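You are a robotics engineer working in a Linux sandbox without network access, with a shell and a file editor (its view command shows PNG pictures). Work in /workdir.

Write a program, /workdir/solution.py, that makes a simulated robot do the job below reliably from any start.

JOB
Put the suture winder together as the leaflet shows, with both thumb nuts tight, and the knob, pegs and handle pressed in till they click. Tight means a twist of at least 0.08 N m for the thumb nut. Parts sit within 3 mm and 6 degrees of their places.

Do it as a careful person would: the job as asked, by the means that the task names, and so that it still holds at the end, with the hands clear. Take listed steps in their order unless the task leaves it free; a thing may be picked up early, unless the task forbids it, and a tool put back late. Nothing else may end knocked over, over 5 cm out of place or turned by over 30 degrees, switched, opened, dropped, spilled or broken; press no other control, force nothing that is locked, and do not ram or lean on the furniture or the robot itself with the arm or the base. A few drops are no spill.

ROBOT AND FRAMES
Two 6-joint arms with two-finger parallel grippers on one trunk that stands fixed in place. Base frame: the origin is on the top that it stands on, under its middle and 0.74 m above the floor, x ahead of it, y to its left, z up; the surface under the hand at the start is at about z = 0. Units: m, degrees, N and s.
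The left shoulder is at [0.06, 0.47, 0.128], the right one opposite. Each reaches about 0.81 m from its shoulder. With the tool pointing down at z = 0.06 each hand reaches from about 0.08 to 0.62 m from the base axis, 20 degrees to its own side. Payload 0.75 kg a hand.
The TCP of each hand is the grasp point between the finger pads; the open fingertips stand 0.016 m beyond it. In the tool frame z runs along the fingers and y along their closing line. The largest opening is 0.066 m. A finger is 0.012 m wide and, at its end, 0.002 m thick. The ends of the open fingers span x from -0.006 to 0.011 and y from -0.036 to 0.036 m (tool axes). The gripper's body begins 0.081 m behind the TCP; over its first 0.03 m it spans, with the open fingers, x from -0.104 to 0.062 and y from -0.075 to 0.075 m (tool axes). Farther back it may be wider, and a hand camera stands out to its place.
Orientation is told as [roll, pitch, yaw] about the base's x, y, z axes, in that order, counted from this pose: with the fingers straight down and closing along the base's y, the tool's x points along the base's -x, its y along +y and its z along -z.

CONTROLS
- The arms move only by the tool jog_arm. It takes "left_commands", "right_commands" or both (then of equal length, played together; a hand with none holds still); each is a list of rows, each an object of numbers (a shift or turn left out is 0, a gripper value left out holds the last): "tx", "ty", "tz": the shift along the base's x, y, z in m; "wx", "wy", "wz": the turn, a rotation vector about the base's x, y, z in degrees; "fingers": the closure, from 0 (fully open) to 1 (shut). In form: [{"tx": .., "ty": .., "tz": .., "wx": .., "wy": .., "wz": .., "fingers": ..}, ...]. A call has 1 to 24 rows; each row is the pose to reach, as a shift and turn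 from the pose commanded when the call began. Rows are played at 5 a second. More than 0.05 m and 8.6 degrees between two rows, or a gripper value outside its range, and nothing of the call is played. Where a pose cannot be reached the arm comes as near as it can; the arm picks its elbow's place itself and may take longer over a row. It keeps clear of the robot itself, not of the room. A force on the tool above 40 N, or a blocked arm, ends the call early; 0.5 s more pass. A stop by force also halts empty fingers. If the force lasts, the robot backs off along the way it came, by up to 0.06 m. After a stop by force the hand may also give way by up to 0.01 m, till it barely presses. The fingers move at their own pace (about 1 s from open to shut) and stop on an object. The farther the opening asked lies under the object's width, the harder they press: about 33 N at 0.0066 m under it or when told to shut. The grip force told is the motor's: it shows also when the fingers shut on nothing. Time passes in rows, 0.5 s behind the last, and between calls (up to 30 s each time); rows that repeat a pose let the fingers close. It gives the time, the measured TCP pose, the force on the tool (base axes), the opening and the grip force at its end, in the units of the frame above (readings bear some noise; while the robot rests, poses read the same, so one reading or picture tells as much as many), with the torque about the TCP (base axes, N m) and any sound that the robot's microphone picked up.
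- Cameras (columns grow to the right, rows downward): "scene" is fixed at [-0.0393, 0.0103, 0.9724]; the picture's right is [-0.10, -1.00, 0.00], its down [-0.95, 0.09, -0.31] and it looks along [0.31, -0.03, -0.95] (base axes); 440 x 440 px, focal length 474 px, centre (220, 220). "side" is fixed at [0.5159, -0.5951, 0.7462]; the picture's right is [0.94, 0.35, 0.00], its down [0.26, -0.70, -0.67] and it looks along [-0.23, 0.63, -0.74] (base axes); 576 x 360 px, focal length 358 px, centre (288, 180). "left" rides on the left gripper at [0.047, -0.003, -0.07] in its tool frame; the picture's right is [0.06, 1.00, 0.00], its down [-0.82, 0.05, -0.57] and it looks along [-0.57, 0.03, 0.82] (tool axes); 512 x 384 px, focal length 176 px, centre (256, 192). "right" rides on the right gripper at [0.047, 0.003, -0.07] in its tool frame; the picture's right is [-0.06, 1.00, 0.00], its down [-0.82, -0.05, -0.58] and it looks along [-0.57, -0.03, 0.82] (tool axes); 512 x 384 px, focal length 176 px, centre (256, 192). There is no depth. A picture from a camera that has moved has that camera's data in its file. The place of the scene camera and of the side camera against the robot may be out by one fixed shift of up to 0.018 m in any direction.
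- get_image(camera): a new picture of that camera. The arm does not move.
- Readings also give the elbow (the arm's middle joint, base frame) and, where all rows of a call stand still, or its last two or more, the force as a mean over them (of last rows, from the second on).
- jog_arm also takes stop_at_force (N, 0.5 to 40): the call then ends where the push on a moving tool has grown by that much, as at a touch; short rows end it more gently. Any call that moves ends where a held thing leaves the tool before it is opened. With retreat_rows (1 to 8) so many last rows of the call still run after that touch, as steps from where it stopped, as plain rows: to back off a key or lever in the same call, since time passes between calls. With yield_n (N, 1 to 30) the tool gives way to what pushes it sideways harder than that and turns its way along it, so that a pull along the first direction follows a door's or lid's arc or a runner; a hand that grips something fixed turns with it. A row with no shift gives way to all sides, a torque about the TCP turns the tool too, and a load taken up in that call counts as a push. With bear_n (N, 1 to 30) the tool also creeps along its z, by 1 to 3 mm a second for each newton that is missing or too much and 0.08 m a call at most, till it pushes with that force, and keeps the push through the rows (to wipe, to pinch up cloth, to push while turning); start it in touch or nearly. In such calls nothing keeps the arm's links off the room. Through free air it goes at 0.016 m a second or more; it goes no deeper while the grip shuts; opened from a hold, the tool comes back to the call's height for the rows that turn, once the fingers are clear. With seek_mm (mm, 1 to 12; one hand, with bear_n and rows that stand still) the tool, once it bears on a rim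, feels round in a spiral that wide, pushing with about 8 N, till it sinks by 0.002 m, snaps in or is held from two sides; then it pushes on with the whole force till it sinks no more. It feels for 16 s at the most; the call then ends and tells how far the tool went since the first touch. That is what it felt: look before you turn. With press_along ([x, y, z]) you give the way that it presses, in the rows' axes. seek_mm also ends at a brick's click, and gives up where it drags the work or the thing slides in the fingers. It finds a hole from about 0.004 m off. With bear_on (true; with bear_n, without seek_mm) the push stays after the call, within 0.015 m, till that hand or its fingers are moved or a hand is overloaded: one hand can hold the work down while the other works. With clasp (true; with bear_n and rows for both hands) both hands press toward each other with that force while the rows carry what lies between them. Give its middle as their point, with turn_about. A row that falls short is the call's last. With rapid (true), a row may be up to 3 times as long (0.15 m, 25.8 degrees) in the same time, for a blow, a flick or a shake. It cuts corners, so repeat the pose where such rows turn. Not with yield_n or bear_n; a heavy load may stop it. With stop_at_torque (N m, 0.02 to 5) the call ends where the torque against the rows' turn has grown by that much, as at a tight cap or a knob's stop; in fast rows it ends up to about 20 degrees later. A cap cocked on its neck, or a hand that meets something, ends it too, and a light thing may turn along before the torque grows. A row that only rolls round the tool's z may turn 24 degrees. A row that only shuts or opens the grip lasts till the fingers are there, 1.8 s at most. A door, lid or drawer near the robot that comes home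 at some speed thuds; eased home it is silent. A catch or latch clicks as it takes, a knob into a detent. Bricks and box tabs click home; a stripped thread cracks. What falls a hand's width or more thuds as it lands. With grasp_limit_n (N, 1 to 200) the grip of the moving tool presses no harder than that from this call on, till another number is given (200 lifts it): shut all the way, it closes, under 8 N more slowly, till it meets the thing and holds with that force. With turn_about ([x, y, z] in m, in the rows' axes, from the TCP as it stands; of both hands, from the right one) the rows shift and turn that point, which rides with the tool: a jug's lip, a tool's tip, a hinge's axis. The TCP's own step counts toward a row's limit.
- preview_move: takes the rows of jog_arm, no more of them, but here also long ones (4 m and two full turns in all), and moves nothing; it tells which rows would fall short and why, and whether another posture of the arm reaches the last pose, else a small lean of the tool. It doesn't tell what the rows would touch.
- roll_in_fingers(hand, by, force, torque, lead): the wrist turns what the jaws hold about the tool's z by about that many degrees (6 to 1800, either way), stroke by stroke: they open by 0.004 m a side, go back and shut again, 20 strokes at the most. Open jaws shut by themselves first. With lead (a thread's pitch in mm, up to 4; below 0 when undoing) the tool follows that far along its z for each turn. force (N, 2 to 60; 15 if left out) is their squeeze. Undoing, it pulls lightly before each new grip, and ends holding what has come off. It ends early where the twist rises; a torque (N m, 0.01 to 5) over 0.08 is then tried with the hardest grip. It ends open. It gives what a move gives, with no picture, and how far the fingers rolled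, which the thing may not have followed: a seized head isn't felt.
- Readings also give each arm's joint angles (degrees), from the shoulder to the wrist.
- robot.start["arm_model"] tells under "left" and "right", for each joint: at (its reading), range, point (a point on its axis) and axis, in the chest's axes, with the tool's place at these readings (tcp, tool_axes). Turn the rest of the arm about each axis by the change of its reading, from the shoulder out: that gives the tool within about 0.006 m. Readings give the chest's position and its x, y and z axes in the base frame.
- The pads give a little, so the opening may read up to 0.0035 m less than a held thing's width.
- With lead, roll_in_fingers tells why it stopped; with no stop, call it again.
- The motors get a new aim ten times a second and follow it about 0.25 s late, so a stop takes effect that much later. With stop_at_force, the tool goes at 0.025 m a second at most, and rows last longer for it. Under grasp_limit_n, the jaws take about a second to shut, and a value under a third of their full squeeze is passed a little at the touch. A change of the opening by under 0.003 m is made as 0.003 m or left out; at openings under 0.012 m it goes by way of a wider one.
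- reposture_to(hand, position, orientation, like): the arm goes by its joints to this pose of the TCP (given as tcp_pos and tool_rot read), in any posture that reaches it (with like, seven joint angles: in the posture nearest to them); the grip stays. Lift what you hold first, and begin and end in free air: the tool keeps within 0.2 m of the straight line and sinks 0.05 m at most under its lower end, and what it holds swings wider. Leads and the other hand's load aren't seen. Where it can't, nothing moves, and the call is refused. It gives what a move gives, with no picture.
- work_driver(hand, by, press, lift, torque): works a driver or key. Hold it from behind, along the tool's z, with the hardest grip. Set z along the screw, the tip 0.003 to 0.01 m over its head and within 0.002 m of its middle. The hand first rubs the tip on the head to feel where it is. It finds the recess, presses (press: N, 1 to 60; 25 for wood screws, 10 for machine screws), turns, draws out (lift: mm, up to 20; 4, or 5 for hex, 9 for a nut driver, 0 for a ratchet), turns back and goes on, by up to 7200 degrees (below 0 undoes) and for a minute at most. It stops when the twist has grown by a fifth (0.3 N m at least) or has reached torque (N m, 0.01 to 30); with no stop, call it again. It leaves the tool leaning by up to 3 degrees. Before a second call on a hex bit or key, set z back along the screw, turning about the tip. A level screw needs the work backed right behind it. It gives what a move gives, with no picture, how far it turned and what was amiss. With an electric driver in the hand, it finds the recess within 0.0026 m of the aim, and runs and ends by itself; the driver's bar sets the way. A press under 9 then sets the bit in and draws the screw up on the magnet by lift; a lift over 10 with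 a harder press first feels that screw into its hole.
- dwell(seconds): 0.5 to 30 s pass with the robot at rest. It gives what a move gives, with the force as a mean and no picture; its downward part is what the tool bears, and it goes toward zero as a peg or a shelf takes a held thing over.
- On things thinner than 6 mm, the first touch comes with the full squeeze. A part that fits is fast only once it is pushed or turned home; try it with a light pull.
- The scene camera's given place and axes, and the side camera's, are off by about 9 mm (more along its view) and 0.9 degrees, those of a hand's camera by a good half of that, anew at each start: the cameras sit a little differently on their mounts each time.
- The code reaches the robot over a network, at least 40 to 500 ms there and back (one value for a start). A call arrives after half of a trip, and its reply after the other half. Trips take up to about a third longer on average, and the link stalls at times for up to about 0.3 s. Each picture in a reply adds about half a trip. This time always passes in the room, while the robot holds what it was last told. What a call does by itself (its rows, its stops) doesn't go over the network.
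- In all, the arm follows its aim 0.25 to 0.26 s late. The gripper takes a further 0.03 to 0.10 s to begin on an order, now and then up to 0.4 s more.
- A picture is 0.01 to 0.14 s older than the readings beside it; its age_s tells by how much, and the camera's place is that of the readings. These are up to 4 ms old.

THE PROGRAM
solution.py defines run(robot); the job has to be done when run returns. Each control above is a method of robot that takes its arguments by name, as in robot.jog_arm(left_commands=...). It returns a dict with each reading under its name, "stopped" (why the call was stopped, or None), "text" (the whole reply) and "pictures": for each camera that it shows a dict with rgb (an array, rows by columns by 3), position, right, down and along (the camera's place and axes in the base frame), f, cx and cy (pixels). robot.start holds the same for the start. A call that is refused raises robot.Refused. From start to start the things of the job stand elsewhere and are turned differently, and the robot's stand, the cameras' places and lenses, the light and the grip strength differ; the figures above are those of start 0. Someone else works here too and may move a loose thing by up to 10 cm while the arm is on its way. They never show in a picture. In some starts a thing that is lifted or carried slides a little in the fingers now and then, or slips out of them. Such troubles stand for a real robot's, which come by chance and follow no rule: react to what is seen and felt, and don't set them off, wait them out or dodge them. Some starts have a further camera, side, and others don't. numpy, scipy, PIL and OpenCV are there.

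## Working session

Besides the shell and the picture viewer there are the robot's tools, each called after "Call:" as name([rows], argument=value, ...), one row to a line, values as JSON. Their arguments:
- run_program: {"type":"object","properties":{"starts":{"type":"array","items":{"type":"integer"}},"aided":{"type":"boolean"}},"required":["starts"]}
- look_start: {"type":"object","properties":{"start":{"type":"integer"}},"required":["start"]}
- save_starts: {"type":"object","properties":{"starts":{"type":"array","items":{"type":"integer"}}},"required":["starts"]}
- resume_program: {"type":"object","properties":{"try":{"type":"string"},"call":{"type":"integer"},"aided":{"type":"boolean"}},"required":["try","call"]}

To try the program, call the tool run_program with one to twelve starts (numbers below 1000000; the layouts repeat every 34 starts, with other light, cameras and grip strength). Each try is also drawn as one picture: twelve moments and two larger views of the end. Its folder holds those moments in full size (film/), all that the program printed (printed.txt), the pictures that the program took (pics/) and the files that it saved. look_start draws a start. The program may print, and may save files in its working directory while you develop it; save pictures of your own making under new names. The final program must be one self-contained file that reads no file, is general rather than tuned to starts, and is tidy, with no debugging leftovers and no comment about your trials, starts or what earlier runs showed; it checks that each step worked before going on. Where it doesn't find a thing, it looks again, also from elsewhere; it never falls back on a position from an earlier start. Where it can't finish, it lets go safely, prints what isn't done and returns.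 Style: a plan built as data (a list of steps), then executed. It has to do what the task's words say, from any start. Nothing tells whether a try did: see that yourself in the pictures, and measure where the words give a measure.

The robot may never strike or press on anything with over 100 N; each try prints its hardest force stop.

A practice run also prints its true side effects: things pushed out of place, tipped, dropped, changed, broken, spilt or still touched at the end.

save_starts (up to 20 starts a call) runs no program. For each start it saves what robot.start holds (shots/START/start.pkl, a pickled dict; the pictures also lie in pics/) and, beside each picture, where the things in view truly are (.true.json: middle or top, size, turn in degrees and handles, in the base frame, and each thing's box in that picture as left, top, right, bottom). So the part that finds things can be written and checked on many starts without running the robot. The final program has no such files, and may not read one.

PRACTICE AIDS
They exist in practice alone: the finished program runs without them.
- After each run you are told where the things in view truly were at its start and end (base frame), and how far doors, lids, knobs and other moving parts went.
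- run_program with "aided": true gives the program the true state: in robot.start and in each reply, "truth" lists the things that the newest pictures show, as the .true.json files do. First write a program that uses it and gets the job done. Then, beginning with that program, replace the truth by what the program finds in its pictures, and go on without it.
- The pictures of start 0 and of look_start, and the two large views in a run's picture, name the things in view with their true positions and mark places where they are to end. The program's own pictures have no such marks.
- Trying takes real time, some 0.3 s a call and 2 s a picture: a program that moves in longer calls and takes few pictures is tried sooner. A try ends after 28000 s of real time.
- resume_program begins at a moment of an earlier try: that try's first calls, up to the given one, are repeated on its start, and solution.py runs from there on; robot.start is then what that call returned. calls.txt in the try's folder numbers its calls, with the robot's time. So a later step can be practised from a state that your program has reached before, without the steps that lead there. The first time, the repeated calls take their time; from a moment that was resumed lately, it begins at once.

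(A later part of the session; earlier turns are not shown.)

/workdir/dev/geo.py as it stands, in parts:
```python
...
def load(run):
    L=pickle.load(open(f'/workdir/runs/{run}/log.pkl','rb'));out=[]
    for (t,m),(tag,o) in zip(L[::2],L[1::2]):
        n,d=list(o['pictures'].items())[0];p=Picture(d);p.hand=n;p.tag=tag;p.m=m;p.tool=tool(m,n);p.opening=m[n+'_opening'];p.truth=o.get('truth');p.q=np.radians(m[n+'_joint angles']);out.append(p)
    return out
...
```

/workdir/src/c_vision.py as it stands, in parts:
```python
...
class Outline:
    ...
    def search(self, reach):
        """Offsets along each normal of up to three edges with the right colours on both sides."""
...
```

```bash
cd /workdir; cat src/h_world.py src/i_grip.py
```

```text
# ---------------------------------------------------------------- looking

THINGS = {"base": "base", "leaflet": "leaflet", "rest": "rest", "block": "block", "reel": "reel", "axle": "axle",
          "knob": "knob", "roller": "roller", "winding wheel": "winding wheel", "crank wheel": "crank wheel",
          "first nut": "nut", "second nut": "nut", "handle": "handle", "first peg": "peg", "second peg": "peg"}
PARKED = {hand: backward(hand, at_mm(300, 440 * side, 330, TOOL_DOWN)) for hand, side in SIDES.items()}
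LANDMARKS = ("base", "rest", "block")
ON_TABLE = spread_of((3, 3, 0.15), (0.05, 0.05, 3))


@dataclass
class Shot:
    """A hand camera's picture with the arm's state when it was taken."""
    arm: Arm
    picture: Picture
    joints: np.ndarray
    opening: float

    def eye(self):
        return forward(self.arm.hand, self.joints + self.arm.errors.angles + self.arm.play.angles) @ self.arm.camera.local


class World:
    def __init__(self, robot):
        self.robot, self.belief = robot, Belief()
        self.arms = {hand: Arm(robot, hand, self.belief) for hand in SIDES}
        self.things = {name: Thing(self.belief, name, kind) for name, kind in THINGS.items()}

    def other(self, arm):
        return self.arms["left" if arm.hand == "right" else "right"]

    def known(self):
        return [thing for thing in self.things.values() if thing.known]

    def bodies(self, shot, without=()):
        """Everything that is expected in a picture, in the camera's frame."""
        view, other = inverse(shot.eye()), self.other(shot.arm)
        return ([(SHAPES["table"], view), (fingers_at(shot.opening), inverse(shot.arm.camera.local)),
                 (fingers_at(other.opening), view @ other.frame())]
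                + [(thing.shape, view @ thing.frame()) for thing in self.known() if thing not in without])

    def shoot(self, arm):
        picture = Picture(self.robot.get_image(camera=arm.hand)["pictures"][arm.hand])
        arm.moved_to(backward(arm.hand, picture.told @ inverse(arm.told_mount)))
        shot = Shot(arm, picture, arm.joints, arm.opening)
        pixels = np.mgrid[8:picture.size[0]:12, 8:picture.size[1]:12].reshape(2, -1).T
        depth, paint = cast(self.bodies(shot), picture.rays(pixels))
        colours = picture.smooth[pixels[:, 1], pixels[:, 0]][(paint == PAINT["table"]) & (depth < 0.6)]
        colours = colours[(abs(hue(colours) - PAINT_MEAN[PAINT["table"]]) < [0.8, 0.17, 0.17]).all(1)]
        if len(colours) > 60:
            arm.gains = TABLE_COLOUR / np.median(colours[colours[:, 1] >= np.median(colours[:, 1])], axis=0)
        picture.balance(arm.gains)
        return shot

    def measure(self, shot, thing, least_share=0.5):
        """Fits a thing's outline to the picture and, if it lies well on the edges, believes it."""
        camera = shot.arm.camera
        found = fit(shot.picture, thing.shape, inverse(shot.eye()) @ thing.frame(), self.belief.doubt(thing, camera),
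                    self.bodies(shot, [thing]))
        if found is None or found.share < least_share:
            return None
        self.belief.update(thing, camera, found)
        return found

    def measure_fingers(self, shot):
        arm = shot.arm
        found = fit(shot.picture, fingers_at(shot.opening), inverse(arm.camera.local),
                    self.belief.doubt(arm.fingers, arm.camera), [])
        if found is None or found.share < 0.8:
            return False
        self.belief.update(arm.fingers, arm.camera, found)
        return True

    # ------------------------------------------------------------ getting about

    def obstacles(self, arm, without=(), other_at=None):
        """What an arm must keep clear of; as long as the leaflet isn't found, that is all under its height."""
        points = [thing.points() for thing in self.known() if thing not in without and thing is not arm.held]
        if not self.things["leaflet"].known:
            roof = np.mgrid[-0.5:0.8:0.02, -0.7:0.7:0.02, 0.275:0.28].reshape(3, -1).T
            points.append(roof[norm_of(roof - SHOULDERS[arm.hand]) > 0.33])
        other = self.other(arm)
        middles, radii = arm_balls(other.hand, other.posture() if other_at is None else other_at, other.balls())
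        small = radii < 0.011
        return Obstacles(np.vstack(points + [middles[small]]), np.c_[middles, radii + 0.012][~small])

    def route(self, arm, goal, obstacles, opening):
        """Postures that take the arm to goal with room to spare, if need be by way of higher ones."""
        start, balls = arm.posture(), arm.balls(opening)

        def gaps(postures):
            return obstacles.gaps(*arm_balls(arm.hand, postures, balls), far=0.03)

        ends, end_tips = gaps(np.array([start, goal])), forward(arm.hand, np.array([start, goal]))[:, :3, 3]

        def free(a, b):
            way = np.linspace(a, b, 2 + int(abs((b - a) * [1, 1, 1, 0.5, 0.5, 0.3]).max() / (1.5 * DEG)))
            apart = cdist(forward(arm.hand, way)[:, :3, 3], end_tips)
            needed = np.minimum(0.022, (np.minimum(0.6 * ends, ends - 0.001) + 0.15 * apart).min(1))
            return all((gaps(way[::stride]) >= needed[::stride]).all() for stride in (6, 1))

        def exits(posture):
            """Ways up and away from a posture."""
            tool = forward(arm.hand, posture)
            firsts = backward(arm.hand, shifted(tool, 0.05 * np.array([0 * EZ, EZ, -tool[:3, 2]])))
            firsts = [posture] + [first for first in firsts[1:] if leeway(first) > 0 and free(posture, first)]
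            for angle in (0, 8, 18, 32, 50):
                for first in firsts:
                    high = (first + np.array([0, -1, 0.15, 0, 0.3, 0]) * angle * DEG).clip(LOWEST, HIGHEST)
                    if angle == 0 or free(first, high):
                        yield [posture, first, high]
                        if angle:
                            break

        if free(start, goal):
            return [goal]
        pairs = sorted(itertools.product(exits(start), list(exits(goal))),
                       key=lambda pair: abs(np.diff(pair[0] + pair[1][::-1], axis=0)).sum())
        for out, back in pairs:
            if free(out[-1], back[-1]):
                return out[1:] + back[::-1]
        chance = np.random.default_rng(0)
        for out, back in pairs * 4:
            between = ((out[-1] + back[-1]) / 2 + chance.normal(size=6) * 0.35).clip(LOWEST, HIGHEST)
            if free(out[-1], between) and free(between, back[-1]):
                return out[1:] + [between] + back[::-1]
        return None

    def travel(self, arm, goal, opening=None):
        """Takes the arm to a posture by a free way."""
        for attempt in range(3):
            widest = max(arm.opening, opening or 0)
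            way = self.route(arm, goal, self.obstacles(arm), widest)
            if way is None:
                raise Trouble(f"there is no free way for the {arm.hand} arm")
            try:
                return arm.follow(way, (0.03 if arm.held else 0.045) / (1 + attempt), opening)
            except Stopped:
                if attempt == 2:
                    raise

    def park(self, arm):
        if abs(PARKED[arm.hand] - arm.posture()).max() > 5 * DEG:
            self.travel(arm, PARKED[arm.hand])

    def viewpoint(self, arm, point, distance, facing=None, lean=0.0):
        """A free posture from which the hand's camera sees a point, looking along `facing` if it can."""
        turns = rz(np.radians(np.arange(0, 360, 20)))
        leans = np.radians([0, 15, 30, 45])
        rotations = (turns[:, None, None] @ ry(leans)[:, None] @ turns.swapaxes(1, 2)[:, None, None]
                     @ turns @ TOOL_DOWN)
        rotations, tilts = rotations.reshape(-1, 3, 3), np.tile(np.repeat(leans, len(turns)), len(turns))
        sight = arm.camera.local[:3, 3] + distance * unit([-0.2, 0, 1])
        postures = backward(arm.hand, pose(point - rotations @ sight, rotations))
        if facing is None:
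            costs = 0.2 * abs(postures - arm.posture()).sum(1)
        else:
            costs = np.linalg.norm(rotations[:, :2, 0] + [np.cos(facing), np.sin(facing)], axis=1)
        costs = costs + 2 * abs(tilts - lean)
        usable = np.flatnonzero(leeway(postures) > 4 * DEG)
        obstacles, order = self.obstacles(arm), usable[np.argsort(costs[usable])]
        for batch in np.array_split(order, len(order) // 12 + 1)[:20]:
            free = obstacles.gaps(*arm_balls(arm.hand, postures[batch], arm.balls()), far=0.03) > 0.02 if len(batch) else []
            if np.any(free):
                return postures[batch[free][0]]
        return None


# ---------------------------------------------------------------- choosing how to hold a part

def spins(step):
    return pose(rotation=rz(np.radians(np.arange(0, 360, step))))


@dataclass(eq=False)
class Grip:
    """A part's pose in the tool's axes, and its width between the fingers."""
    hold: np.ndarray
    width: float


def grips(height, width, slants, depth=None, step=360):
    """Grips over a part's diameter, with its axis slanted against the fingers.

    The middles of the fingertips stand at `height` on the axis, or beside it so that they reach `depth` past it.
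    """
    found = []
    for slant in sorted({sign * slant * DEG for slant in slants for sign in (-1, 1)}):
        beside = 0 if depth is None else np.sign(slant) * (depth - 5 * np.cos(slant))
        hold = pose(FINGERTIP, ry(slant) @ TOOL_DOWN) @ at_mm(-beside, 0, -height)
        found += [Grip(hold @ spin, width * MM) for spin in spins(step)]
    return found


GRIPS = {
    "reel": [Grip(at_mm(3, 0, 43, rx(side * 90 * DEG)) @ at_mm(0, 0, -10.5), 21 * MM) for side in (-1, 1)],
    "axle": grips(61.5, 24, (40, 50, 60, 70), depth=3),
    "knob": grips(8.5, 24, (40, 50, 60, 70, 85), depth=4.5),
    "roller": grips(4, 24, (0, 15)) + grips(5.5, 24, (30, 45)),
    "winding wheel": grips(18, 26, (0, 15, 30), step=20),
    "crank wheel": grips(18, 26, (0, 15, 30), step=20),
    "nut": grips(4.5, 22, (0, 15, 30)),
    "peg": grips(28, 7, (0, 15, 30, 45), depth=5),
    "handle": grips(26, 16, (45, 52, 60, 85), depth=5.5),
}
TURNS = {kind: spins({"winding wheel": 180, "crank wheel": 360}.get(kind, 10)) for kind in GRIPS}


def strain(postures, tools):
    """How awkward postures are: the tool far from upright, or joints near their limits."""
    near = np.exp(-np.minimum(postures - LOWEST, HIGHEST - postures).clip(0) / (10 * DEG)) @ [1, 1, 2, 1, 1, 0.5]
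    return np.arccos(-tools[..., 2, 2].clip(-1, 1)) ** 2 + near + 0.1 * abs(postures[..., 3])


@dataclass(eq=False)
class Stance:
    """An arm's way to hold a part at a site; `away` leads from there to where the hand hovers."""
    arm: Arm
    grip: Grip
    tool: np.ndarray
    away: np.ndarray
    cost: float

    def hover(self):
        return backward(self.arm.hand, shifted(self.tool, self.away))


class Site:
    """Where a part is to be taken or left. With no `away`, the hand comes along its fingers."""

    def __init__(self, kind, frame, obstacles, slack, away=None):
        self.kind, self.frame, self.obstacles, self.slack, self.away = kind, frame, obstacles, slack, away
        self.choices, self.best = functools.cache(self.choices), functools.cache(self.best)

    def choices(self, arm, grip):
        """Tool poses, ways out, postures and costs for each turn round the part's axis, whatever is in the way."""
        tools = self.frame @ TURNS[self.kind] @ inverse(grip.hold)
        aways = np.broadcast_to(-0.045 * tools[:, :3, 2] if self.away is None else self.away, (len(tools), 3))
        postures = backward(arm.hand, shifted(tools[:, None], aways[:, None] * np.c_[[0, 0.3, 0.65, 1]]))
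        usable = (leeway(postures).min(1) > 2 * DEG) & (abs(np.diff(postures, axis=1)).max((1, 2)) < 0.6)
        return tools, aways, postures, np.where(usable, strain(postures, tools[:, None]).mean(1), np.inf)

    def bound(self, arm, grip):
        return self.choices(arm, grip)[3].min()

    def best(self, arm, grip):
        tools, aways, postures, costs = self.choices(arm, grip)
        balls, obstacles = hand_balls(grip.width + 2 * self.slack), self.obstacles[arm]
        best = Stance(arm, grip, None, None, np.inf)
        for k in np.argsort(costs):
            if costs[k] + 0.1 >= best.cost:
                break
            middles, radii = arm_balls(arm.hand, postures[k], balls)
            fingers = radii < 0.011
            far = obstacles.gaps(middles[:, ~fingers], radii[~fingers]).min()
            if far < 3 * MM:
                continue
            shut = carry(tools[k], hand_balls(grip.width)[fingers[:len(balls)], :3])
            near = obstacles.gaps(np.stack([shut, *middles[:2, fingers]]), radii[fingers]).min()
            cost = costs[k] + 1.5 * np.exp(-near / (2 * MM)) + 3 * np.exp(-far / (5 * MM))
            if near > 0.3 * MM and cost < best.cost:
                best = Stance(arm, grip, tools[k], aways[k], cost)
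        return best


def best_carry(source, target, arms, grips, worst=np.inf):
    """The cost of the easiest way to carry a part from one site to another, and its two stances."""
    bounds = {choice: source.bound(*choice) + target.bound(*choice) for choice in itertools.product(arms, grips)}
    best = (np.inf, None, None)
    for choice in sorted(bounds, key=bounds.get):
        if bounds[choice] >= worst:
            break
        first = source.best(*choice)
        if first.cost + target.bound(*choice) < worst and first.cost + target.best(*choice).cost < worst:
            worst = first.cost + target.best(*choice).cost
            best = (worst, first, target.best(*choice))
    return best
```

```bash
cd /workdir; cat src/j_skill.py; cat dev/lib.py dev/harness.py dev/show.py dev/replay.py; cat solution.py
```

```text
# ---------------------------------------------------------------- taking and placing

@dataclass(frozen=True, eq=False)
class Seat:
    """Where a part belongs, in the axes of the thing that takes it, and its way there from the first touch."""
    host: str
    frame: np.ndarray
    stroke: np.ndarray


def seat(host, x, y, z, stroke, rotation=np.eye(3)):
    return Seat(host, at_mm(x, y, z, rotation), np.array(stroke) * MM)


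SEATS = {
    "reel": seat("base", CHEEKS[0] - 10.5, CHEEKS[1], 60, (0, 0, -65), ry(90 * DEG)),
    "axle": seat("base", CHEEKS[0] - CHEEK_FACE + 53, *CHEEKS[1:], (53, 0, 0), ry(-90 * DEG)),
    "knob": seat("base", CHEEKS[0] + CHEEK_FACE + 0.9, *CHEEKS[1:], (-15, 0, 0), ry(90 * DEG)),
    "roller": seat("base", *POST, 52, (0, 0, -26)),
    "winding wheel": seat("base", *STUDS[0], 18, (0, 0, -39.7)),
    "crank wheel": seat("base", *STUDS[1], 18, (0, 0, -39.7)),
    "first nut": seat("base", *STUDS[0], 46, (0, 0, -11.7)),
    "second nut": seat("base", *STUDS[1], 46, (0, 0, -11.7)),
    "handle": seat("crank wheel", HANDLE_CIRCLE, 0, 1.5, (0, 0, -11.5)),
    "first peg": seat("winding wheel", PEG_CIRCLE, 0, 1, (0, 0, -12)),
    "second peg": seat("winding wheel", -PEG_CIRCLE, 0, 1, (0, 0, -12)),
}
HOVER = 0.014
LYING = ("reel", "axle", "knob", "handle")


@functools.cache
def lying(kind):
    """The pose in which a part lies on its side, with its middle over the origin."""
    rotation = ry((80.8 if kind == "axle" else 90) * DEG)
    points = SHAPES[kind].skin(0.001)[0] @ rotation.T
    return pose(-np.r_[(rotation @ SHAPES[kind].middle)[:2], points[:, 2].min()], rotation)


def nearest_turn(kind, frame, wanted):
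    """Of the poses in which the part looks as at frame, the one that is turned least against `wanted`."""
    relative = frame[:3, :3].T @ wanted[:3, :3]
    angle = np.arctan2(relative[1, 0] - relative[0, 1], relative[0, 0] + relative[1, 1])
    step = 2 * np.pi / len(TURNS[kind]) if len(TURNS[kind]) < 3 else 1e-6
    return frame @ pose(rotation=rz(step * np.round(angle / step)))


class Hands:
    def __init__(self, world):
        self.world, self.things, self.arms = world, world.things, list(world.arms.values())

    def site(self, thing, frame, slack, away=None):
        obstacles = {arm: self.world.obstacles(arm, [thing], PARKED[self.world.other(arm).hand]) for arm in self.arms}
        return Site(thing.kind, frame, obstacles, slack, away)

    def home(self, thing):
        """A part's place and its stroke, in the robot's axes."""
        host = self.things[SEATS[thing.name].host].frame()
        return host @ SEATS[thing.name].frame, host[:3, :3] @ SEATS[thing.name].stroke

    def home_site(self, thing):
        frame, stroke = self.home(thing)
        return self.site(thing, frame, 2.5 * MM, -stroke - HOVER * unit(stroke))

    def glance(self, arm, *things):
        """Takes a picture, checks the calibration on the landmarks in it, and measures the given things."""
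        shot = self.world.shoot(arm)
        for name in LANDMARKS:
            if self.things[name] not in things:
                self.world.measure(shot, self.things[name])
        return [self.world.measure(shot, thing) for thing in things]

    def take(self, thing, stance):
        arm, grip = stance.arm, stance.grip
        self.world.travel(arm, stance.hover(), grip.width + 14 * MM)
        for share in (0.35, 0):
            found = self.glance(arm, thing)
            tool = nearest_turn(thing.kind, thing.frame(), stance.tool @ grip.hold) @ inverse(grip.hold)
            arm.slide(shifted(tool, share * stance.away), 0.01)
            log("take", thing.name, found[0] and round(found[0].share, 2), "miss", difference(arm.frame(), shifted(tool, share * stance.away)) / U6)
        arm.set_fingers(0)
        log("closed", arm.opening / MM, arm.reply[arm.hand + "_finger_force"], difference(arm.frame(), tool) / U6)
        held = nearest_turn(thing.kind, thing.frame(), arm.frame() @ grip.hold)
        local = inverse(arm.frame()) @ held
        thing.put(arm, arm.frame() @ shifted(grip.hold, (local[:3, 3] - grip.hold[:3, 3]) * [1, 0, 1]), spread_of((1, 0.3, 1), (1.5, 3, 1.5)))
        arm.held = thing
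        arm.slide(shifted(arm.frame(), [0, 0, 0.035]), 0.008)
        found = self.glance(arm, thing)
        log("lifted", arm.opening / MM, found[0] and round(found[0].share, 2), difference(thing.local, grip.hold) / U6)

    def tool_for(self, thing, frame):
        return nearest_turn(thing.kind, frame, thing.frame()) @ inverse(thing.local)

    def progress(self, thing):
        """How far a part is short of its place along the stroke, and how far its leading end is off to the side."""
        frame, stroke = self.home(thing)
        off = frame[:3, 3] - thing.frame()[:3, 3]
        short = off @ unit(stroke)
        return short, norm(off - short * unit(stroke))

    def line_up(self, thing, stance):
        arm, host = stance.arm, self.things[SEATS[thing.name].host]
        self.world.travel(arm, stance.hover())
        for gap in (0.007, 0.002):
            found = self.glance(arm, thing, host)
            frame, stroke = self.home(thing)
            tool = shifted(self.tool_for(thing, frame), -stroke - gap * unit(stroke))
            arm.slide(tool, 0.005)
            log("line up", [f and round(f.share, 2) for f in found], "hold", difference(thing.local, stance.grip.hold) / U6, "miss", difference(arm.frame(), tool) / U6)

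    def let_go(self, thing, stance):
        arm = stance.arm
        arm.set_fingers(stance.grip.width + 7 * MM)
        thing.put(None, thing.frame(), spread_of(1, 2))
        arm.held = None
        arm.slide(shifted(arm.frame(), -0.04 * arm.frame()[:3, 2]), 0.01)

    def perches(self, thing):
        """Sites on free parts of the table where a part can be left and taken anew."""
        points = np.vstack([other.points()[::7, :2] for other in self.world.known() if other is not thing])
        rim = ConvexHull(np.vstack([points, [shoulder[:2] for shoulder in SHOULDERS.values()]])).equations
        spots = np.mgrid[0.1:0.6:0.015, -0.4:0.4:0.015].reshape(2, -1).T
        room = np.min([cKDTree(points).query(spots)[0], norm_of(spots) - 0.06,
                       -(spots @ rim[:, :2].T + rim[:, 2]).max(1) + 0.02], 0) - thing.shape.radius
        reach = np.max([norm_of(spots - shoulder[:2]) for shoulder in SHOULDERS.values()], 0)
        merit, obstacles = np.where(room > 0.015, room.clip(0, 0.07) - 0.2 * reach, -np.inf), None
        for _ in range(8):
            if np.isinf(merit.max()):
                return
            spot = spots[merit.argmax()]
            merit[norm_of(spots - spot) < 0.08] = -np.inf
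            for spin in spins(30 if thing.kind in LYING else 60 if len(TURNS[thing.kind]) < 3 else 360):
                frame = pose((*spot, 0)) @ spin @ lying(thing.kind) if thing.kind in LYING else pose((*spot, 0)) @ spin
                obstacles = obstacles or self.site(thing, frame, 0).obstacles
                yield Site(thing.kind, frame, obstacles, 6 * MM, 0.04 * EZ)

    def set_down(self, thing, stance):
        arm = stance.arm
        self.world.travel(arm, stance.hover())
        self.glance(arm, thing)
        frame = stance.tool @ stance.grip.hold
        tool = nearest_turn(thing.kind, frame, thing.frame()) @ inverse(thing.local)
        arm.slide(shifted(tool, 0.008 * EZ), 0.01)
        arm.slide(shifted(tool, -0.002 * EZ), 0.004, learn=False)
        log("down", difference(arm.frame(), tool) / U6, arm.force)
        self.let_go(thing, stance)
        thing.put(None, nearest_turn(thing.kind, frame, thing.frame()), ON_TABLE)

    def fetch(self, thing, target, arms=None):
        """Takes a part so that it can be put at the target site, by way of the table if need be."""
        arms, choices = arms or self.arms, GRIPS[thing.kind]
        source = self.site(thing, thing.frame(), 7 * MM)
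        cost, first, last = best_carry(source, target, arms, choices)
        detour, cost = None, cost - 2.5
        if cost > 1:
            for perch in self.perches(thing):
                there = best_carry(source, perch, self.arms, choices, cost)
                if there[0] < cost:
                    onward = best_carry(perch, target, arms, choices, cost - there[0])
                    if there[0] + onward[0] < cost:
                        cost, detour = there[0] + onward[0], there[1:]
        log("fetch", thing.name, cost, "detour" if detour else "")
        if detour:
            self.world.park(self.world.other(detour[0].arm))
            self.take(thing, detour[0])
            self.set_down(thing, detour[1])
            self.glance(detour[0].arm, thing)
            cost, first, last = best_carry(self.site(thing, thing.frame(), 7 * MM), target, arms, choices)
        self.world.park(self.world.other(first.arm))
        self.take(thing, first)
        return last

    def feed(self, thing, until, step=0.006):
        """Slides the held part along its stroke till it is `until` short of its place; False if it sticks."""
        arm = thing.parent
        frame, stroke = self.home(thing)
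        short = self.progress(thing)[0]
        while short > until + 0.0005:
            goal = max(short - step, until - 0.002)
            arm.slide(shifted(self.tool_for(thing, frame), -goal * unit(stroke)), 0.003, learn=False)
            before, short = short, self.progress(thing)[0]
            state(self, thing, "  feed")
            if before - short < 0.25 * (before - goal):
                return False
        return True
import pickle,sys,time,glob,os
sys.path.insert(0,'/workdir/tools')
from sheet import sheet
from tr import truth
for f in sorted(glob.glob('/workdir/src/*.py'),key=lambda f:os.path.basename(f).replace('a_','a0_')): exec(compile(open(f).read(),f,'exec'))
np.set_printoptions(precision=2,suppress=True,linewidth=200)
U6=np.array([MM]*3+[DEG]*3)
def rd(o,n): return pose(o[n+'_tcp_pos'],Rotation.from_euler('xyz',o[n+'_tool_rot'],degrees=True).as_matrix()@TOOL_DOWN)
def draw(p,bodies,z=2,crop=None,which=None,reach=3):
    im=cv2.resize(p.rgb.astype(np.uint8),None,fx=z,fy=z,interpolation=cv2.INTER_CUBIC)
    for sh,T in (which or bodies):
        if sh is SHAPES['table']: continue
        o=Outline(p,sh,T,bodies,reach)
        if not len(o.points): continue
        for u,n,ee in zip(o.pixels,o.normals,o.errors(np.zeros(len(o.points)))):
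            c=(0,255,0) if abs(ee)<0.7 else (255,160,0) if abs(ee)<100 else (255,0,255)
            P=lambda u:tuple((((u+.5)*z-.5)*16).astype(int))
            if .7<abs(ee)<100: cv2.line(im,P(u),P(u-n*ee),c,1,cv2.LINE_AA,4)
            cv2.circle(im,P(u),14,c,-1,cv2.LINE_AA,4)
    if crop is not None: im=im[crop[1]*z:crop[3]*z,crop[0]*z:crop[2]*z]
    return np.ascontiguousarray(im)
KIND={'winder base':'base','yellow line reel':'reel','reel axle':'axle','guide roller':'roller','winding wheel':'winding wheel','crank wheel':'crank wheel','axle knob':'knob','thumb nut':'nut','winding peg':'peg','crank handle':'handle','peg block':'block','leaflet':'leaflet','spool rest':'rest'}
def true_frames(TR):
    """start poses from a truth list -> {name: frame}"""
    out={};rest=[t for t in TR if t['name']=='spool rest']
    for t in TR:
        k=KIND[t['name']];R=rz(t['yaw']*DEG)
        if k in('reel','axle','knob'): R=rz(rest[0]['yaw']*DEG)@ry((-90 if k=='axle' else 90)*DEG)
        if k=='handle': R=R@rx(-90*DEG)
        T=pose(t['centre']-R@SHAPES[k].middle,R)
        if k in('base','rest','block','leaflet'): T=pose((*t['centre'][:2],0),R)
        out[[n for n in THINGS if THINGS[n]==k and n not in out][0]]=T
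    return out
# dev only: call counting, state snapshots, truth seeding
class Proxy:
    def __init__(s,r,n=0): s.r=r;s.n=n;s.start=r.start;s.Refused=r.Refused;s.log=[];s.tag=''
    def __getattr__(s,k):
        f=getattr(s.r,k)
        def g(**a):
            s.n+=1;o=f(**a);s.last=o
            s.log.append((s.n,s.tag,k,a,{x:y for x,y in o.items() if x not in('pictures',)}));return o
        return g
def get_state(w):
    nm=lambda p:None if p is None else getattr(p,'name',None) or p.hand
    return dict(n=w.robot.n,cov=w.belief.covariance.copy(),things={n:(t.known,nm(t.parent),t.local.copy(),{k:v for k,v in vars(t).items() if isinstance(v,(bool,int,float,str))}) for n,t in w.things.items()},
        arms={n:dict(err=a.errors.angles.copy(),play=a.play.angles.copy(),cam=a.camera.local.copy(),held=nm(a.held),rest={k:getattr(a,k) for k in('joints','aim','opening','told_mount','extra_lags','gains')}) for n,a in w.arms.items()})
def set_state(w,S):
    look={**w.things,**w.arms,None:None};w.belief.covariance=S['cov'].copy()
    for n,(k,p,l,x) in S['things'].items(): t=w.things[n];vars(t).update(x);t.known,t.parent,t.local=k,look[p],l.copy()
    for n,d in S['arms'].items():
        a=w.arms[n];a.errors.angles=d['err'].copy();a.play.angles=d['play'].copy();a.camera.local=d['cam'].copy();a.held=look[d['held']]
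        for k,v in d['rest'].items(): setattr(a,k,v.copy() if hasattr(v,'copy') else v)
    w.robot.n=S['n']
def snap(w,tag):
    pickle.dump(get_state(w),open(f'state_{tag}.pkl','wb'));open('snaps.txt','a').write(f'{tag}@{w.robot.n} ')
def resumed(robot,path,start):
    r=Proxy(robot);r.start=pickle.load(open(f'/workdir/shots/{start%34}/start.pkl','rb'));w=World(r);set_state(w,pickle.load(open(path,'rb')));return w
SHOTS=[]
_shoot=World.shoot
def shoot_logged(self,arm):
    sh=_shoot(self,arm)
    if isinstance(self.robot,Proxy): SHOTS.append((self.robot.tag,arm.hand,sh.picture.rgb.astype(np.uint8),sh.picture.told,sh.picture.f,get_state(self)))
    return sh
World.shoot=shoot_logged
def save_logs(w): pickle.dump(dict(shots=SHOTS,calls=w.robot.log),open('log.pkl','wb'))
def start_no(): return int(os.getcwd().split('start')[-1].split('_')[0])
def seed_truth(w,s):
    TF=true_frames(truth(s%34))
    for n,T in TF.items(): w.things[n].put(None,T,spread_of((.5,.5,.1),(.05,.05,.5)))
    if 'leaflet' not in TF: w.things['leaflet'].put(None,at_mm(-300,0,0,rz(90*DEG)),spread_of(1,1))
    B=w.things['block'].frame()
    if 'first peg' not in TF: w.things['first peg'].put(None,B@at_mm(0,0,7),spread_of(1,1))
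    if 'second peg' not in TF:
        x=carry(inverse(B),w.things['first peg'].middle())[0]
        w.things['second peg'].put(None,B@at_mm(0 if abs(x)>.02 else -45,0,7),spread_of(1,1))
def old_shot(entry):
    """(world, shot) as they were when a logged picture was taken"""
    tag,hand,rgb,told,f,S=entry;fk=Fake(0);w=World(Proxy(fk));set_state(w,S)
    data=dict(rgb=rgb,f=f,cx=256,cy=192,position=told[:3,3],right=told[:3,0],down=told[:3,1],along=told[:3,2])
    a=w.arms[hand];p=Picture(data);p.balance(a.gains);return w,Shot(a,p,a.joints,a.opening)
exec(open('/workdir/dev/fake.py').read())
def begin(robot):
    w=World(Proxy(robot))
    for a in w.arms.values(): a.take_aim(np.r_[a.joints[0],PARKED[a.hand][1:5],a.joints[5]])
    for a in w.arms.values(): w.park(a)
    seed_truth(w,start_no())
    for a in w.arms.values():
        sg=SIDES[a.hand]
        for k,(f,lean) in enumerate(((-90,0),(0,30),(170,15),(60,30))):
            q=w.viewpoint(a,w.things['base'].middle(),.25,f*sg*DEG,lean*DEG)
            if q is None: continue
            w.travel(a,q);sh=w.shoot(a);w.measure_fingers(sh);w.measure(sh,w.things['base'])
        w.park(a)
    return w
def brief(o,h):
    return '%s F%s op%.1f ff%.0f | %s'%((np.array(o[h+'_tcp_pos'])*1000).round(1),np.array(o.get(h+'_mean force',o[h+'_force'])).round(1),o[h+'_opening']*1000,o[h+'_finger_force'],o['stopped'])
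def log(*a): print(*[round(x,2) if isinstance(x,float) else x for x in a])
def state(h,t,tag=''):
    a=t.parent;s,o=h.progress(t);print(tag,'short %.1f off %.1f'%(s/MM,o/MM),'F',a.force.round(0),'op %.1f'%(a.opening/MM),a.reply['stopped'] or '')
def said(a):
    T=a.reply['text'];print('   >>',' | '.join(l for l in T.split('\n') if not any(k in l[:24] for k in('left_','right_','chest','time:')))[:420])
MOVES=[]
_follow=Arm.follow
def follow_logged(self,postures,pace=.04,opening=None,learn=True):
    j0,a0,x0=self.joints.copy(),self.aim.copy(),self.extra_lags.copy();want=np.atleast_2d(postures)-self.errors.angles-self.play.angles
    _follow(self,postures,pace,opening,learn)
    if learn: MOVES.append(dict(hand=self.hand,j0=j0,a0=a0,want=want,j1=self.joints.copy(),a1=self.aim.copy(),pace=pace,x0=x0,n=self.robot.n if isinstance(self.robot,Proxy) else 0))
Arm.follow=follow_logged
def save_logs(w): pickle.dump(dict(shots=SHOTS,calls=w.robot.log,moves=MOVES),open('log.pkl','wb'))
# usage: show.py run 'tag:thing:half:index,...' -> tmp/a.png
exec(open('/workdir/dev/lib.py').read());exec(open('/workdir/dev/harness.py').read())
L=pickle.load(open(f'/workdir/runs/{sys.argv[1]}/log.pkl','rb'));ims=[];lab=[];S=L['shots']
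if len(sys.argv)<3: print([(i,e[0],e[1][0]) for i,e in enumerate(S)]);sys.exit()
for spec in sys.argv[2].split(','):
    i,name,half,*raw=spec.split(':');half=int(half);w,sh=old_shot(S[int(i)]);t=w.things[name];r=w.measure(sh,t,0)
    c=sh.picture.project(carry(inverse(sh.eye()),t.middle())).astype(int).clip(half,[512-half,384-half]) if half<192 else np.array([256,192]);z=int(np.ceil(180/half))
    B=w.bodies(sh);im=draw(sh.picture,B,z,(c[0]-half,c[1]-half,c[0]+half,c[1]+half),[(SHAPES['table'],None)] if raw==['r'] else B if raw==['a'] else [(t.shape,inverse(sh.eye())@t.frame())])
    ims.append(cv2.resize(im,(360,360),interpolation=cv2.INTER_AREA));lab.append(f'{i} {name} '+(f'{r.share:.2f} {r.points}' if r else 'none'))
sheet(ims,'/workdir/tmp/a.png',min(4,len(ims)),lab)
# rebuild shots from a survey log
exec(open('/workdir/dev/fake.py').read())
def load_log(path):
    L=pickle.load(open(path,'rb'));f=Fake(0);f.start=L['start'];w=World(f)
    for n,(ang,cam,tm) in L['cal'].items(): a=w.arms[n];a.errors.angles=ang.copy();a.camera.local=cam.copy();w.belief.reset(a.errors,JOINT_ERRORS*.02);w.belief.reset(a.camera,spread_of(.2,.1))
    for n,T in L['frames'].items(): w.things[n].put(None,T,spread_of((.5,.5,.1),(.05,.05,.5)))
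    for a in w.arms.values(): a.joints=PARKED[a.hand]
    return L,w
def reshoot(w,entry):
    tag,hand,joints,opening,rgb,told,f=entry
    data=dict(rgb=rgb,f=f,cx=256,cy=192,position=told[:3,3],right=told[:3,0],down=told[:3,1],along=told[:3,2])
    w.robot.get_image=lambda camera:{'pictures':{camera:data}}
    w.other(w.arms[hand]).joints=PARKED[w.other(w.arms[hand]).hand]
    return w.shoot(w.arms[hand])
exec(open('/workdir/dev/lib.py').read());exec(open('/workdir/dev/harness.py').read())
def run(robot):
    w=resumed(robot,'/workdir/runs/012_start2/state_cal.pkl',2);h=Hands(w);L,R=h.arms
    try:
        for n in('reel','axle'):
            t=w.things[n];w.robot.tag=n;t.loosen(spread_of(1,2))
            s=h.fetch(t,h.home_site(t));h.line_up(t,s);h.feed(t,0,.012);h.let_go(t,s);t.put(w.things['base'],h.home(t)[0],spread_of(1,1))
        t=w.things['knob'];ax=w.things['axle'];w.robot.tag='knob';t.loosen(spread_of(1,2))
        site=h.site(ax,ax.frame(),4*MM);B=[site.best(L,g) for g in GRIPS['axle']];print([round(b.cost,1) for b in B])
        best=None
        for b in B:
            if b.cost>9: continue
            tg=h.home_site(t);tg.obstacles[R]=w.obstacles(R,[t],backward('left',b.tool));c=min(tg.best(R,g).cost for g in GRIPS['knob']);print(round(c,1),end=' ')
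            if best is None or c+b.cost<best[0]: best=(c+b.cost,b,tg)
        _,b,tg=best
        s=h.fetch(t,tg,[R]);h.line_up(t,s);snap(w,'knob')
        w.travel(L,b.hover(),.034);h.glance(L,ax);L.slide(nearest_turn('axle',ax.frame(),b.tool@b.grip.hold)@inverse(b.grip.hold),.008);L.set_fingers(0);print(L.opening)
        snap(w,'braced');h.feed(t,0,.004);said(R)
        way=unit(h.home(t)[1]);A={L:L.aim,R:R.aim};P=t.middle();L0=L.frame()
        for F in range(4,33,4):
            goal={L:A[L]+L.give(-way*(F+3),P),R:A[R]+R.give(way*F,P)}
            o=jog_together({a:np.vstack([np.linspace(a.aim,goal[a],4)[1:],goal[a]]) for a in goal})
            state(h,t,F);print('    L',difference(L.frame(),L0)/U6,L.force)
            if 'click' in o['text']: said(R);break
            if o['stopped']: break
        print(list(o))
    finally: save_logs(w)
```

```bash
cd /workdir; cat runs/016_start2/snaps.txt; echo; tail -40 runs/016_start2/printed.txt; python3 -c "
import pickle
L=pickle.load(open('runs/016_start2/log.pkl','rb'))
for c in L['calls'][-11:]:
    T=c[4]['text']
    print(c[0],c[2],' | '.join(l for l in T.split('\n') if not any(k in l[:24] for k in('left_','right_','chest')))[:300])
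print(list(L['calls'][-1][4]))
import re
for c in L['calls']:
    if re.search('sound|click|thud|heard|micro',c[4]['text']): print(c[0],c[4]['text'][:200])
"
```

```text
knob@90 braced@95 
lifted 22.5 0.68 [ 1.2   0.16 -0.3  -0.05  0.24 -0.15]
line up [None, np.float64(0.61)] hold [ 1.21  0.16 -0.3  -0.05  0.24 -0.16] miss [ 2.22  0.43 -0.51  0.07 -0.03  0.13]
line up [np.float64(0.66), np.float64(0.65)] hold [ 1.23  0.25 -0.24 -0.09  0.29 -0.25] miss [ 1.18 -1.47  0.99 -0.11  0.03  0.29]
  feed short 42.3 off 1.1 F [-8.  8. -2.] op 22.5 
  feed short 32.6 off 0.8 F [-6.  7. -3.] op 22.5 
  feed short 20.9 off 0.9 F [-4.  4.  0.] op 22.5 
  feed short 10.1 off 0.8 F [-8.  8. -2.] op 22.5 
  feed short 0.6 off 1.2 F [-11.  15.  -0.] op 22.5 
  feed short 0.6 off 1.4 F [-8. 13.  1.] op 22.5 
[np.float64(0.5), np.float64(0.6), np.float64(0.9), np.float64(1.1), np.float64(1.5), np.float64(0.9), np.float64(0.6), np.float64(0.5)]
1.4 1.0 0.6 0.5 0.5 0.6 0.9 1.1 fetch knob 0.49 
take knob 0.84 miss [ 1.92 -0.04 -1.25  0.07 -0.22  0.13]
take knob 0.88 miss [-1.13  0.76  0.49  0.14  0.18  0.3 ]
closed 22.6 24.1 [ 0.23  1.13  1.97  0.39 -0.03  0.06]
lifted 22.6 0.83 [ 1.48 -0.08  2.03  0.34  1.83  0.55]
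line up [np.float64(0.87), np.float64(0.87)] hold [ 1.63 -0.1   1.86  0.24  2.77  0.46] miss [ 0.44 -0.82  0.52 -0.34  0.05 -0.08]
line up [np.float64(0.87), np.float64(0.86)] hold [ 1.72 -0.09  1.73  0.17  2.98  0.38] miss [-1.47  0.74  0.66  0.15 -0.12  0.15]
0.0227
  feed short 12.6 off 0.6 F [ -6. -11.  -2.] op 22.6 
  feed short 10.5 off 1.0 F [ -6. -11.  -0.] op 22.6 
  feed short 7.9 off 0.5 F [ -6. -12.  -2.] op 22.6 
  feed short 4.9 off 0.2 F [ -5. -10.   0.] op 22.6 
  feed short 2.5 off 0.8 F [ -8. -14.  -0.] op 22.6 
  feed short 2.3 off 0.8 F [ -9. -17.   2.] op 22.6 
   >> right joints allow a turn about the tool's z of: [220.0, -120.0]
4 short 1.6 off 0.7 F [ -7. -20.   4.] op 22.6 
    L [ 0.67  0.31 -0.5   0.08  0.41  0.49] [-1.6 12.   1.7]
8 short 0.7 off 0.7 F [ -2. -15.   6.] op 22.6 
    L [ 0.74  0.12 -0.6   0.01  0.32  0.44] [-4.2 16.9  2.4]
12 short 0.1 off 0.8 F [ -1. -21.   5.] op 22.6 
    L [ 0.61 -0.58 -0.41 -0.01  0.71  0.83] [-8.5 21.8 -0.2]
16 short -0.9 off 0.8 F [ -2. -23.   3.] op 22.6 
    L [ 0.47 -2.58  0.12 -0.2   0.58  0.99] [-3.1 22.7  1.3]
20 short -2.4 off 1.0 F [ -2. -26.   2.] op 22.5 
    L [-0.06 -3.07  0.3  -0.22  0.97  1.28] [-7.5 27.6 -0.2]
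24 short -3.3 off 0.9 F [  1. -27.   4.] op 22.6 
    L [-0.08 -2.97  0.19 -0.23  1.05  1.21] [-3.  34.   2.4]
28 short -3.3 off 1.1 F [-2. -2. -1.] op 22.6 stopped in row 4 (left hand): the force on the tool passed its limit at 40 N (the readings are from after the stop); the commanded pose is now the measured one
    L [ 0.11 -3.37  0.29 -0.24  1.05  1.21] [-1.9 -1.5 -1.4]
['stopped', 'text', 'time', 'left_tcp_pos', 'left_tool_rot', 'left_force', 'left_ft_torque', 'left_opening', 'left_finger_force', 'left_joint angles', 'left_elbow', 'right_tcp_pos', 'right_tool_rot', 'right_force', 'right_ft_torque', 'right_opening', 'right_finger_force', 'right_joint angles', 'right_elbow', "left joints allow a turn about the tool's z of", "right joints allow a turn about the tool's z of", 'chest position', 'chest axes', 'stops so far', 'stopped in row 4 (left hand)', 'truth', 'pictures']
98 jog_arm time: 198.1 | right joints allow a turn about the tool's z of: [220.0, -120.0]
99 jog_arm time: 199.4 | right joints allow a turn about the tool's z of: [220.0, -120.0]
100 jog_arm time: 200.7 | right joints allow a turn about the tool's z of: [220.0, -120.0]
101 jog_arm time: 202.0 | right joints allow a turn about the tool's z of: [220.0, -120.0]
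102 jog_arm time: 203.7 | left joints allow a turn about the tool's z of: [270.0, -80.0] | right joints allow a turn about the tool's z of: [220.0, -120.0]
103 jog_arm time: 205.4 | left joints allow a turn about the tool's z of: [270.0, -80.0] | right joints allow a turn about the tool's z of: [220.0, -120.0] | heard: snap
104 jog_arm time: 207.1 | left joints allow a turn about the tool's z of: [270.0, -80.0] | right joints allow a turn about the tool's z of: [220.0, -120.0]
105 jog_arm time: 208.8 | left joints allow a turn about the tool's z of: [270.0, -80.0] | right joints allow a turn about the tool's z of: [220.0, -120.0]
106 jog_arm time: 210.5 | left joints allow a turn about the tool's z of: [270.0, -80.0] | right joints allow a turn about the tool's z of: [220.0, -120.0]
107 jog_arm time: 212.2 | left joints allow a turn about the tool's z of: [270.0, -80.0] | right joints allow a turn about the tool's z of: [220.0, -120.0]
108 jog_arm time: 213.9 | left joints allow a turn about the tool's z of: [270.0, -70.0] | right joints allow a turn about the tool's z of: [220.0, -120.0] | stops so far: 1, the hardest at 40 N | stopped in row 4 (left hand): the force on the tool passed its limit at 40 N (the readings are from after the stop)
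['stopped', 'text', 'time', 'left_tcp_pos', 'left_tool_rot', 'left_force', 'left_ft_torque', 'left_opening', 'left_finger_force', 'left_joint angles', 'left_elbow', 'right_tcp_pos', 'right_tool_rot', 'right_force', 'right_ft_torque', 'right_opening', 'right_finger_force', 'right_joint angles', 'right_elbow', "left joints allow a turn about the tool's z of", "right joints allow a turn about the tool's z of", 'chest position', 'chest axes', 'stops so far', 'stopped in row 4 (left hand)', 'truth']
103 time: 205.4
left_tcp_pos: [0.335, 0.1281, 0.0804]
left_tool_rot: [17.4, 40.5, 106.0]
left_force: [-4.2, 16.9, 2.4]
left_ft_torque: [0.22, -0.12, 0.01]
left_opening: 0.0226
left_finger_force: 23.9
left
```

```bash
cd /workdir; ls runs/016_start2 runs/016_start2/film; ls tmp | head -80
```

```text
runs/016_start2:
calls.txt
film
film.png
log.pkl
pics
printed.txt
snaps.txt
solution.py
state_braced.pkl
state_knob.pkl

runs/016_start2/film:
00_76s.png
01_88s.png
02_94s.png
03_106s.png
04_120s.png
05_127s.png
06_143s.png
07_151s.png
08_171s.png
09_190s.png
10_201s.png
11_214s.png
a.png
b.png
b1.py
b2.pkl
b2.py
bx.pkl
fing.pkl
fing.py
fing2.pkl
fr.py
k1.pkl
k1.py
k2.py
m0.png
m1.png
m2.png
p1.py
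p2.py
paint.pkl
paint.py
plan.py
t.py
v.py
x_start15
x_start24
```

```bash
cd /workdir; python3 -c "
import pickle
L=pickle.load(open('runs/016_start2/log.pkl','rb'))
for c in L['calls']:
    if c[0]==103: print({k:v for k,v in c[4].items() if k not in ('text','truth')})
"; python3 -c "
from PIL import Image
im=Image.open('/workdir/runs/016_start2/film.png');print(im.size)
im=Image.open('/workdir/runs/016_start2/film/11_214s.png');print(im.size)"
```

```text
{'stopped': None, 'time': 205.4, 'left_tcp_pos': [0.335, 0.1281, 0.0804], 'left_tool_rot': [17.4, 40.5, 106.0], 'left_force': [-4.2, 16.9, 2.4], 'left_ft_torque': [0.22, -0.12, 0.01], 'left_opening': 0.0226, 'left_finger_force': 23.9, 'left_joint angles': [34.7, 12.8, 0.0, 114.6, 57.4, 47.8, 95.6], 'left_elbow': [0.1621, 0.3989, 0.4072], 'right_tcp_pos': [0.3289, 0.0553, 0.0778], 'right_tool_rot': [-13.7, -30.3, 102.5], 'right_force': [-1.8, -15.0, 5.9], 'right_ft_torque': [-0.58, 0.09, 0.14], 'right_opening': 0.0226, 'right_finger_force': 24.2, 'right_joint angles': [59.8, 31.1, 0.0, 80.2, 14.9, 37.8, -48.3], 'right_elbow': [0.1629, -0.292, 0.354], "left joints allow a turn about the tool's z of": [270.0, -80.0], "right joints allow a turn about the tool's z of": [220.0, -120.0], 'chest position': [0.0001, 0.0, 0.1281], 'chest axes': [[1.0, 0.0, 0.0], [0.0, 1.0, 0.0], [0.0, 0.0, 1.0]], 'heard': 'snap'}
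(1280, 1000)
(640, 400)
```

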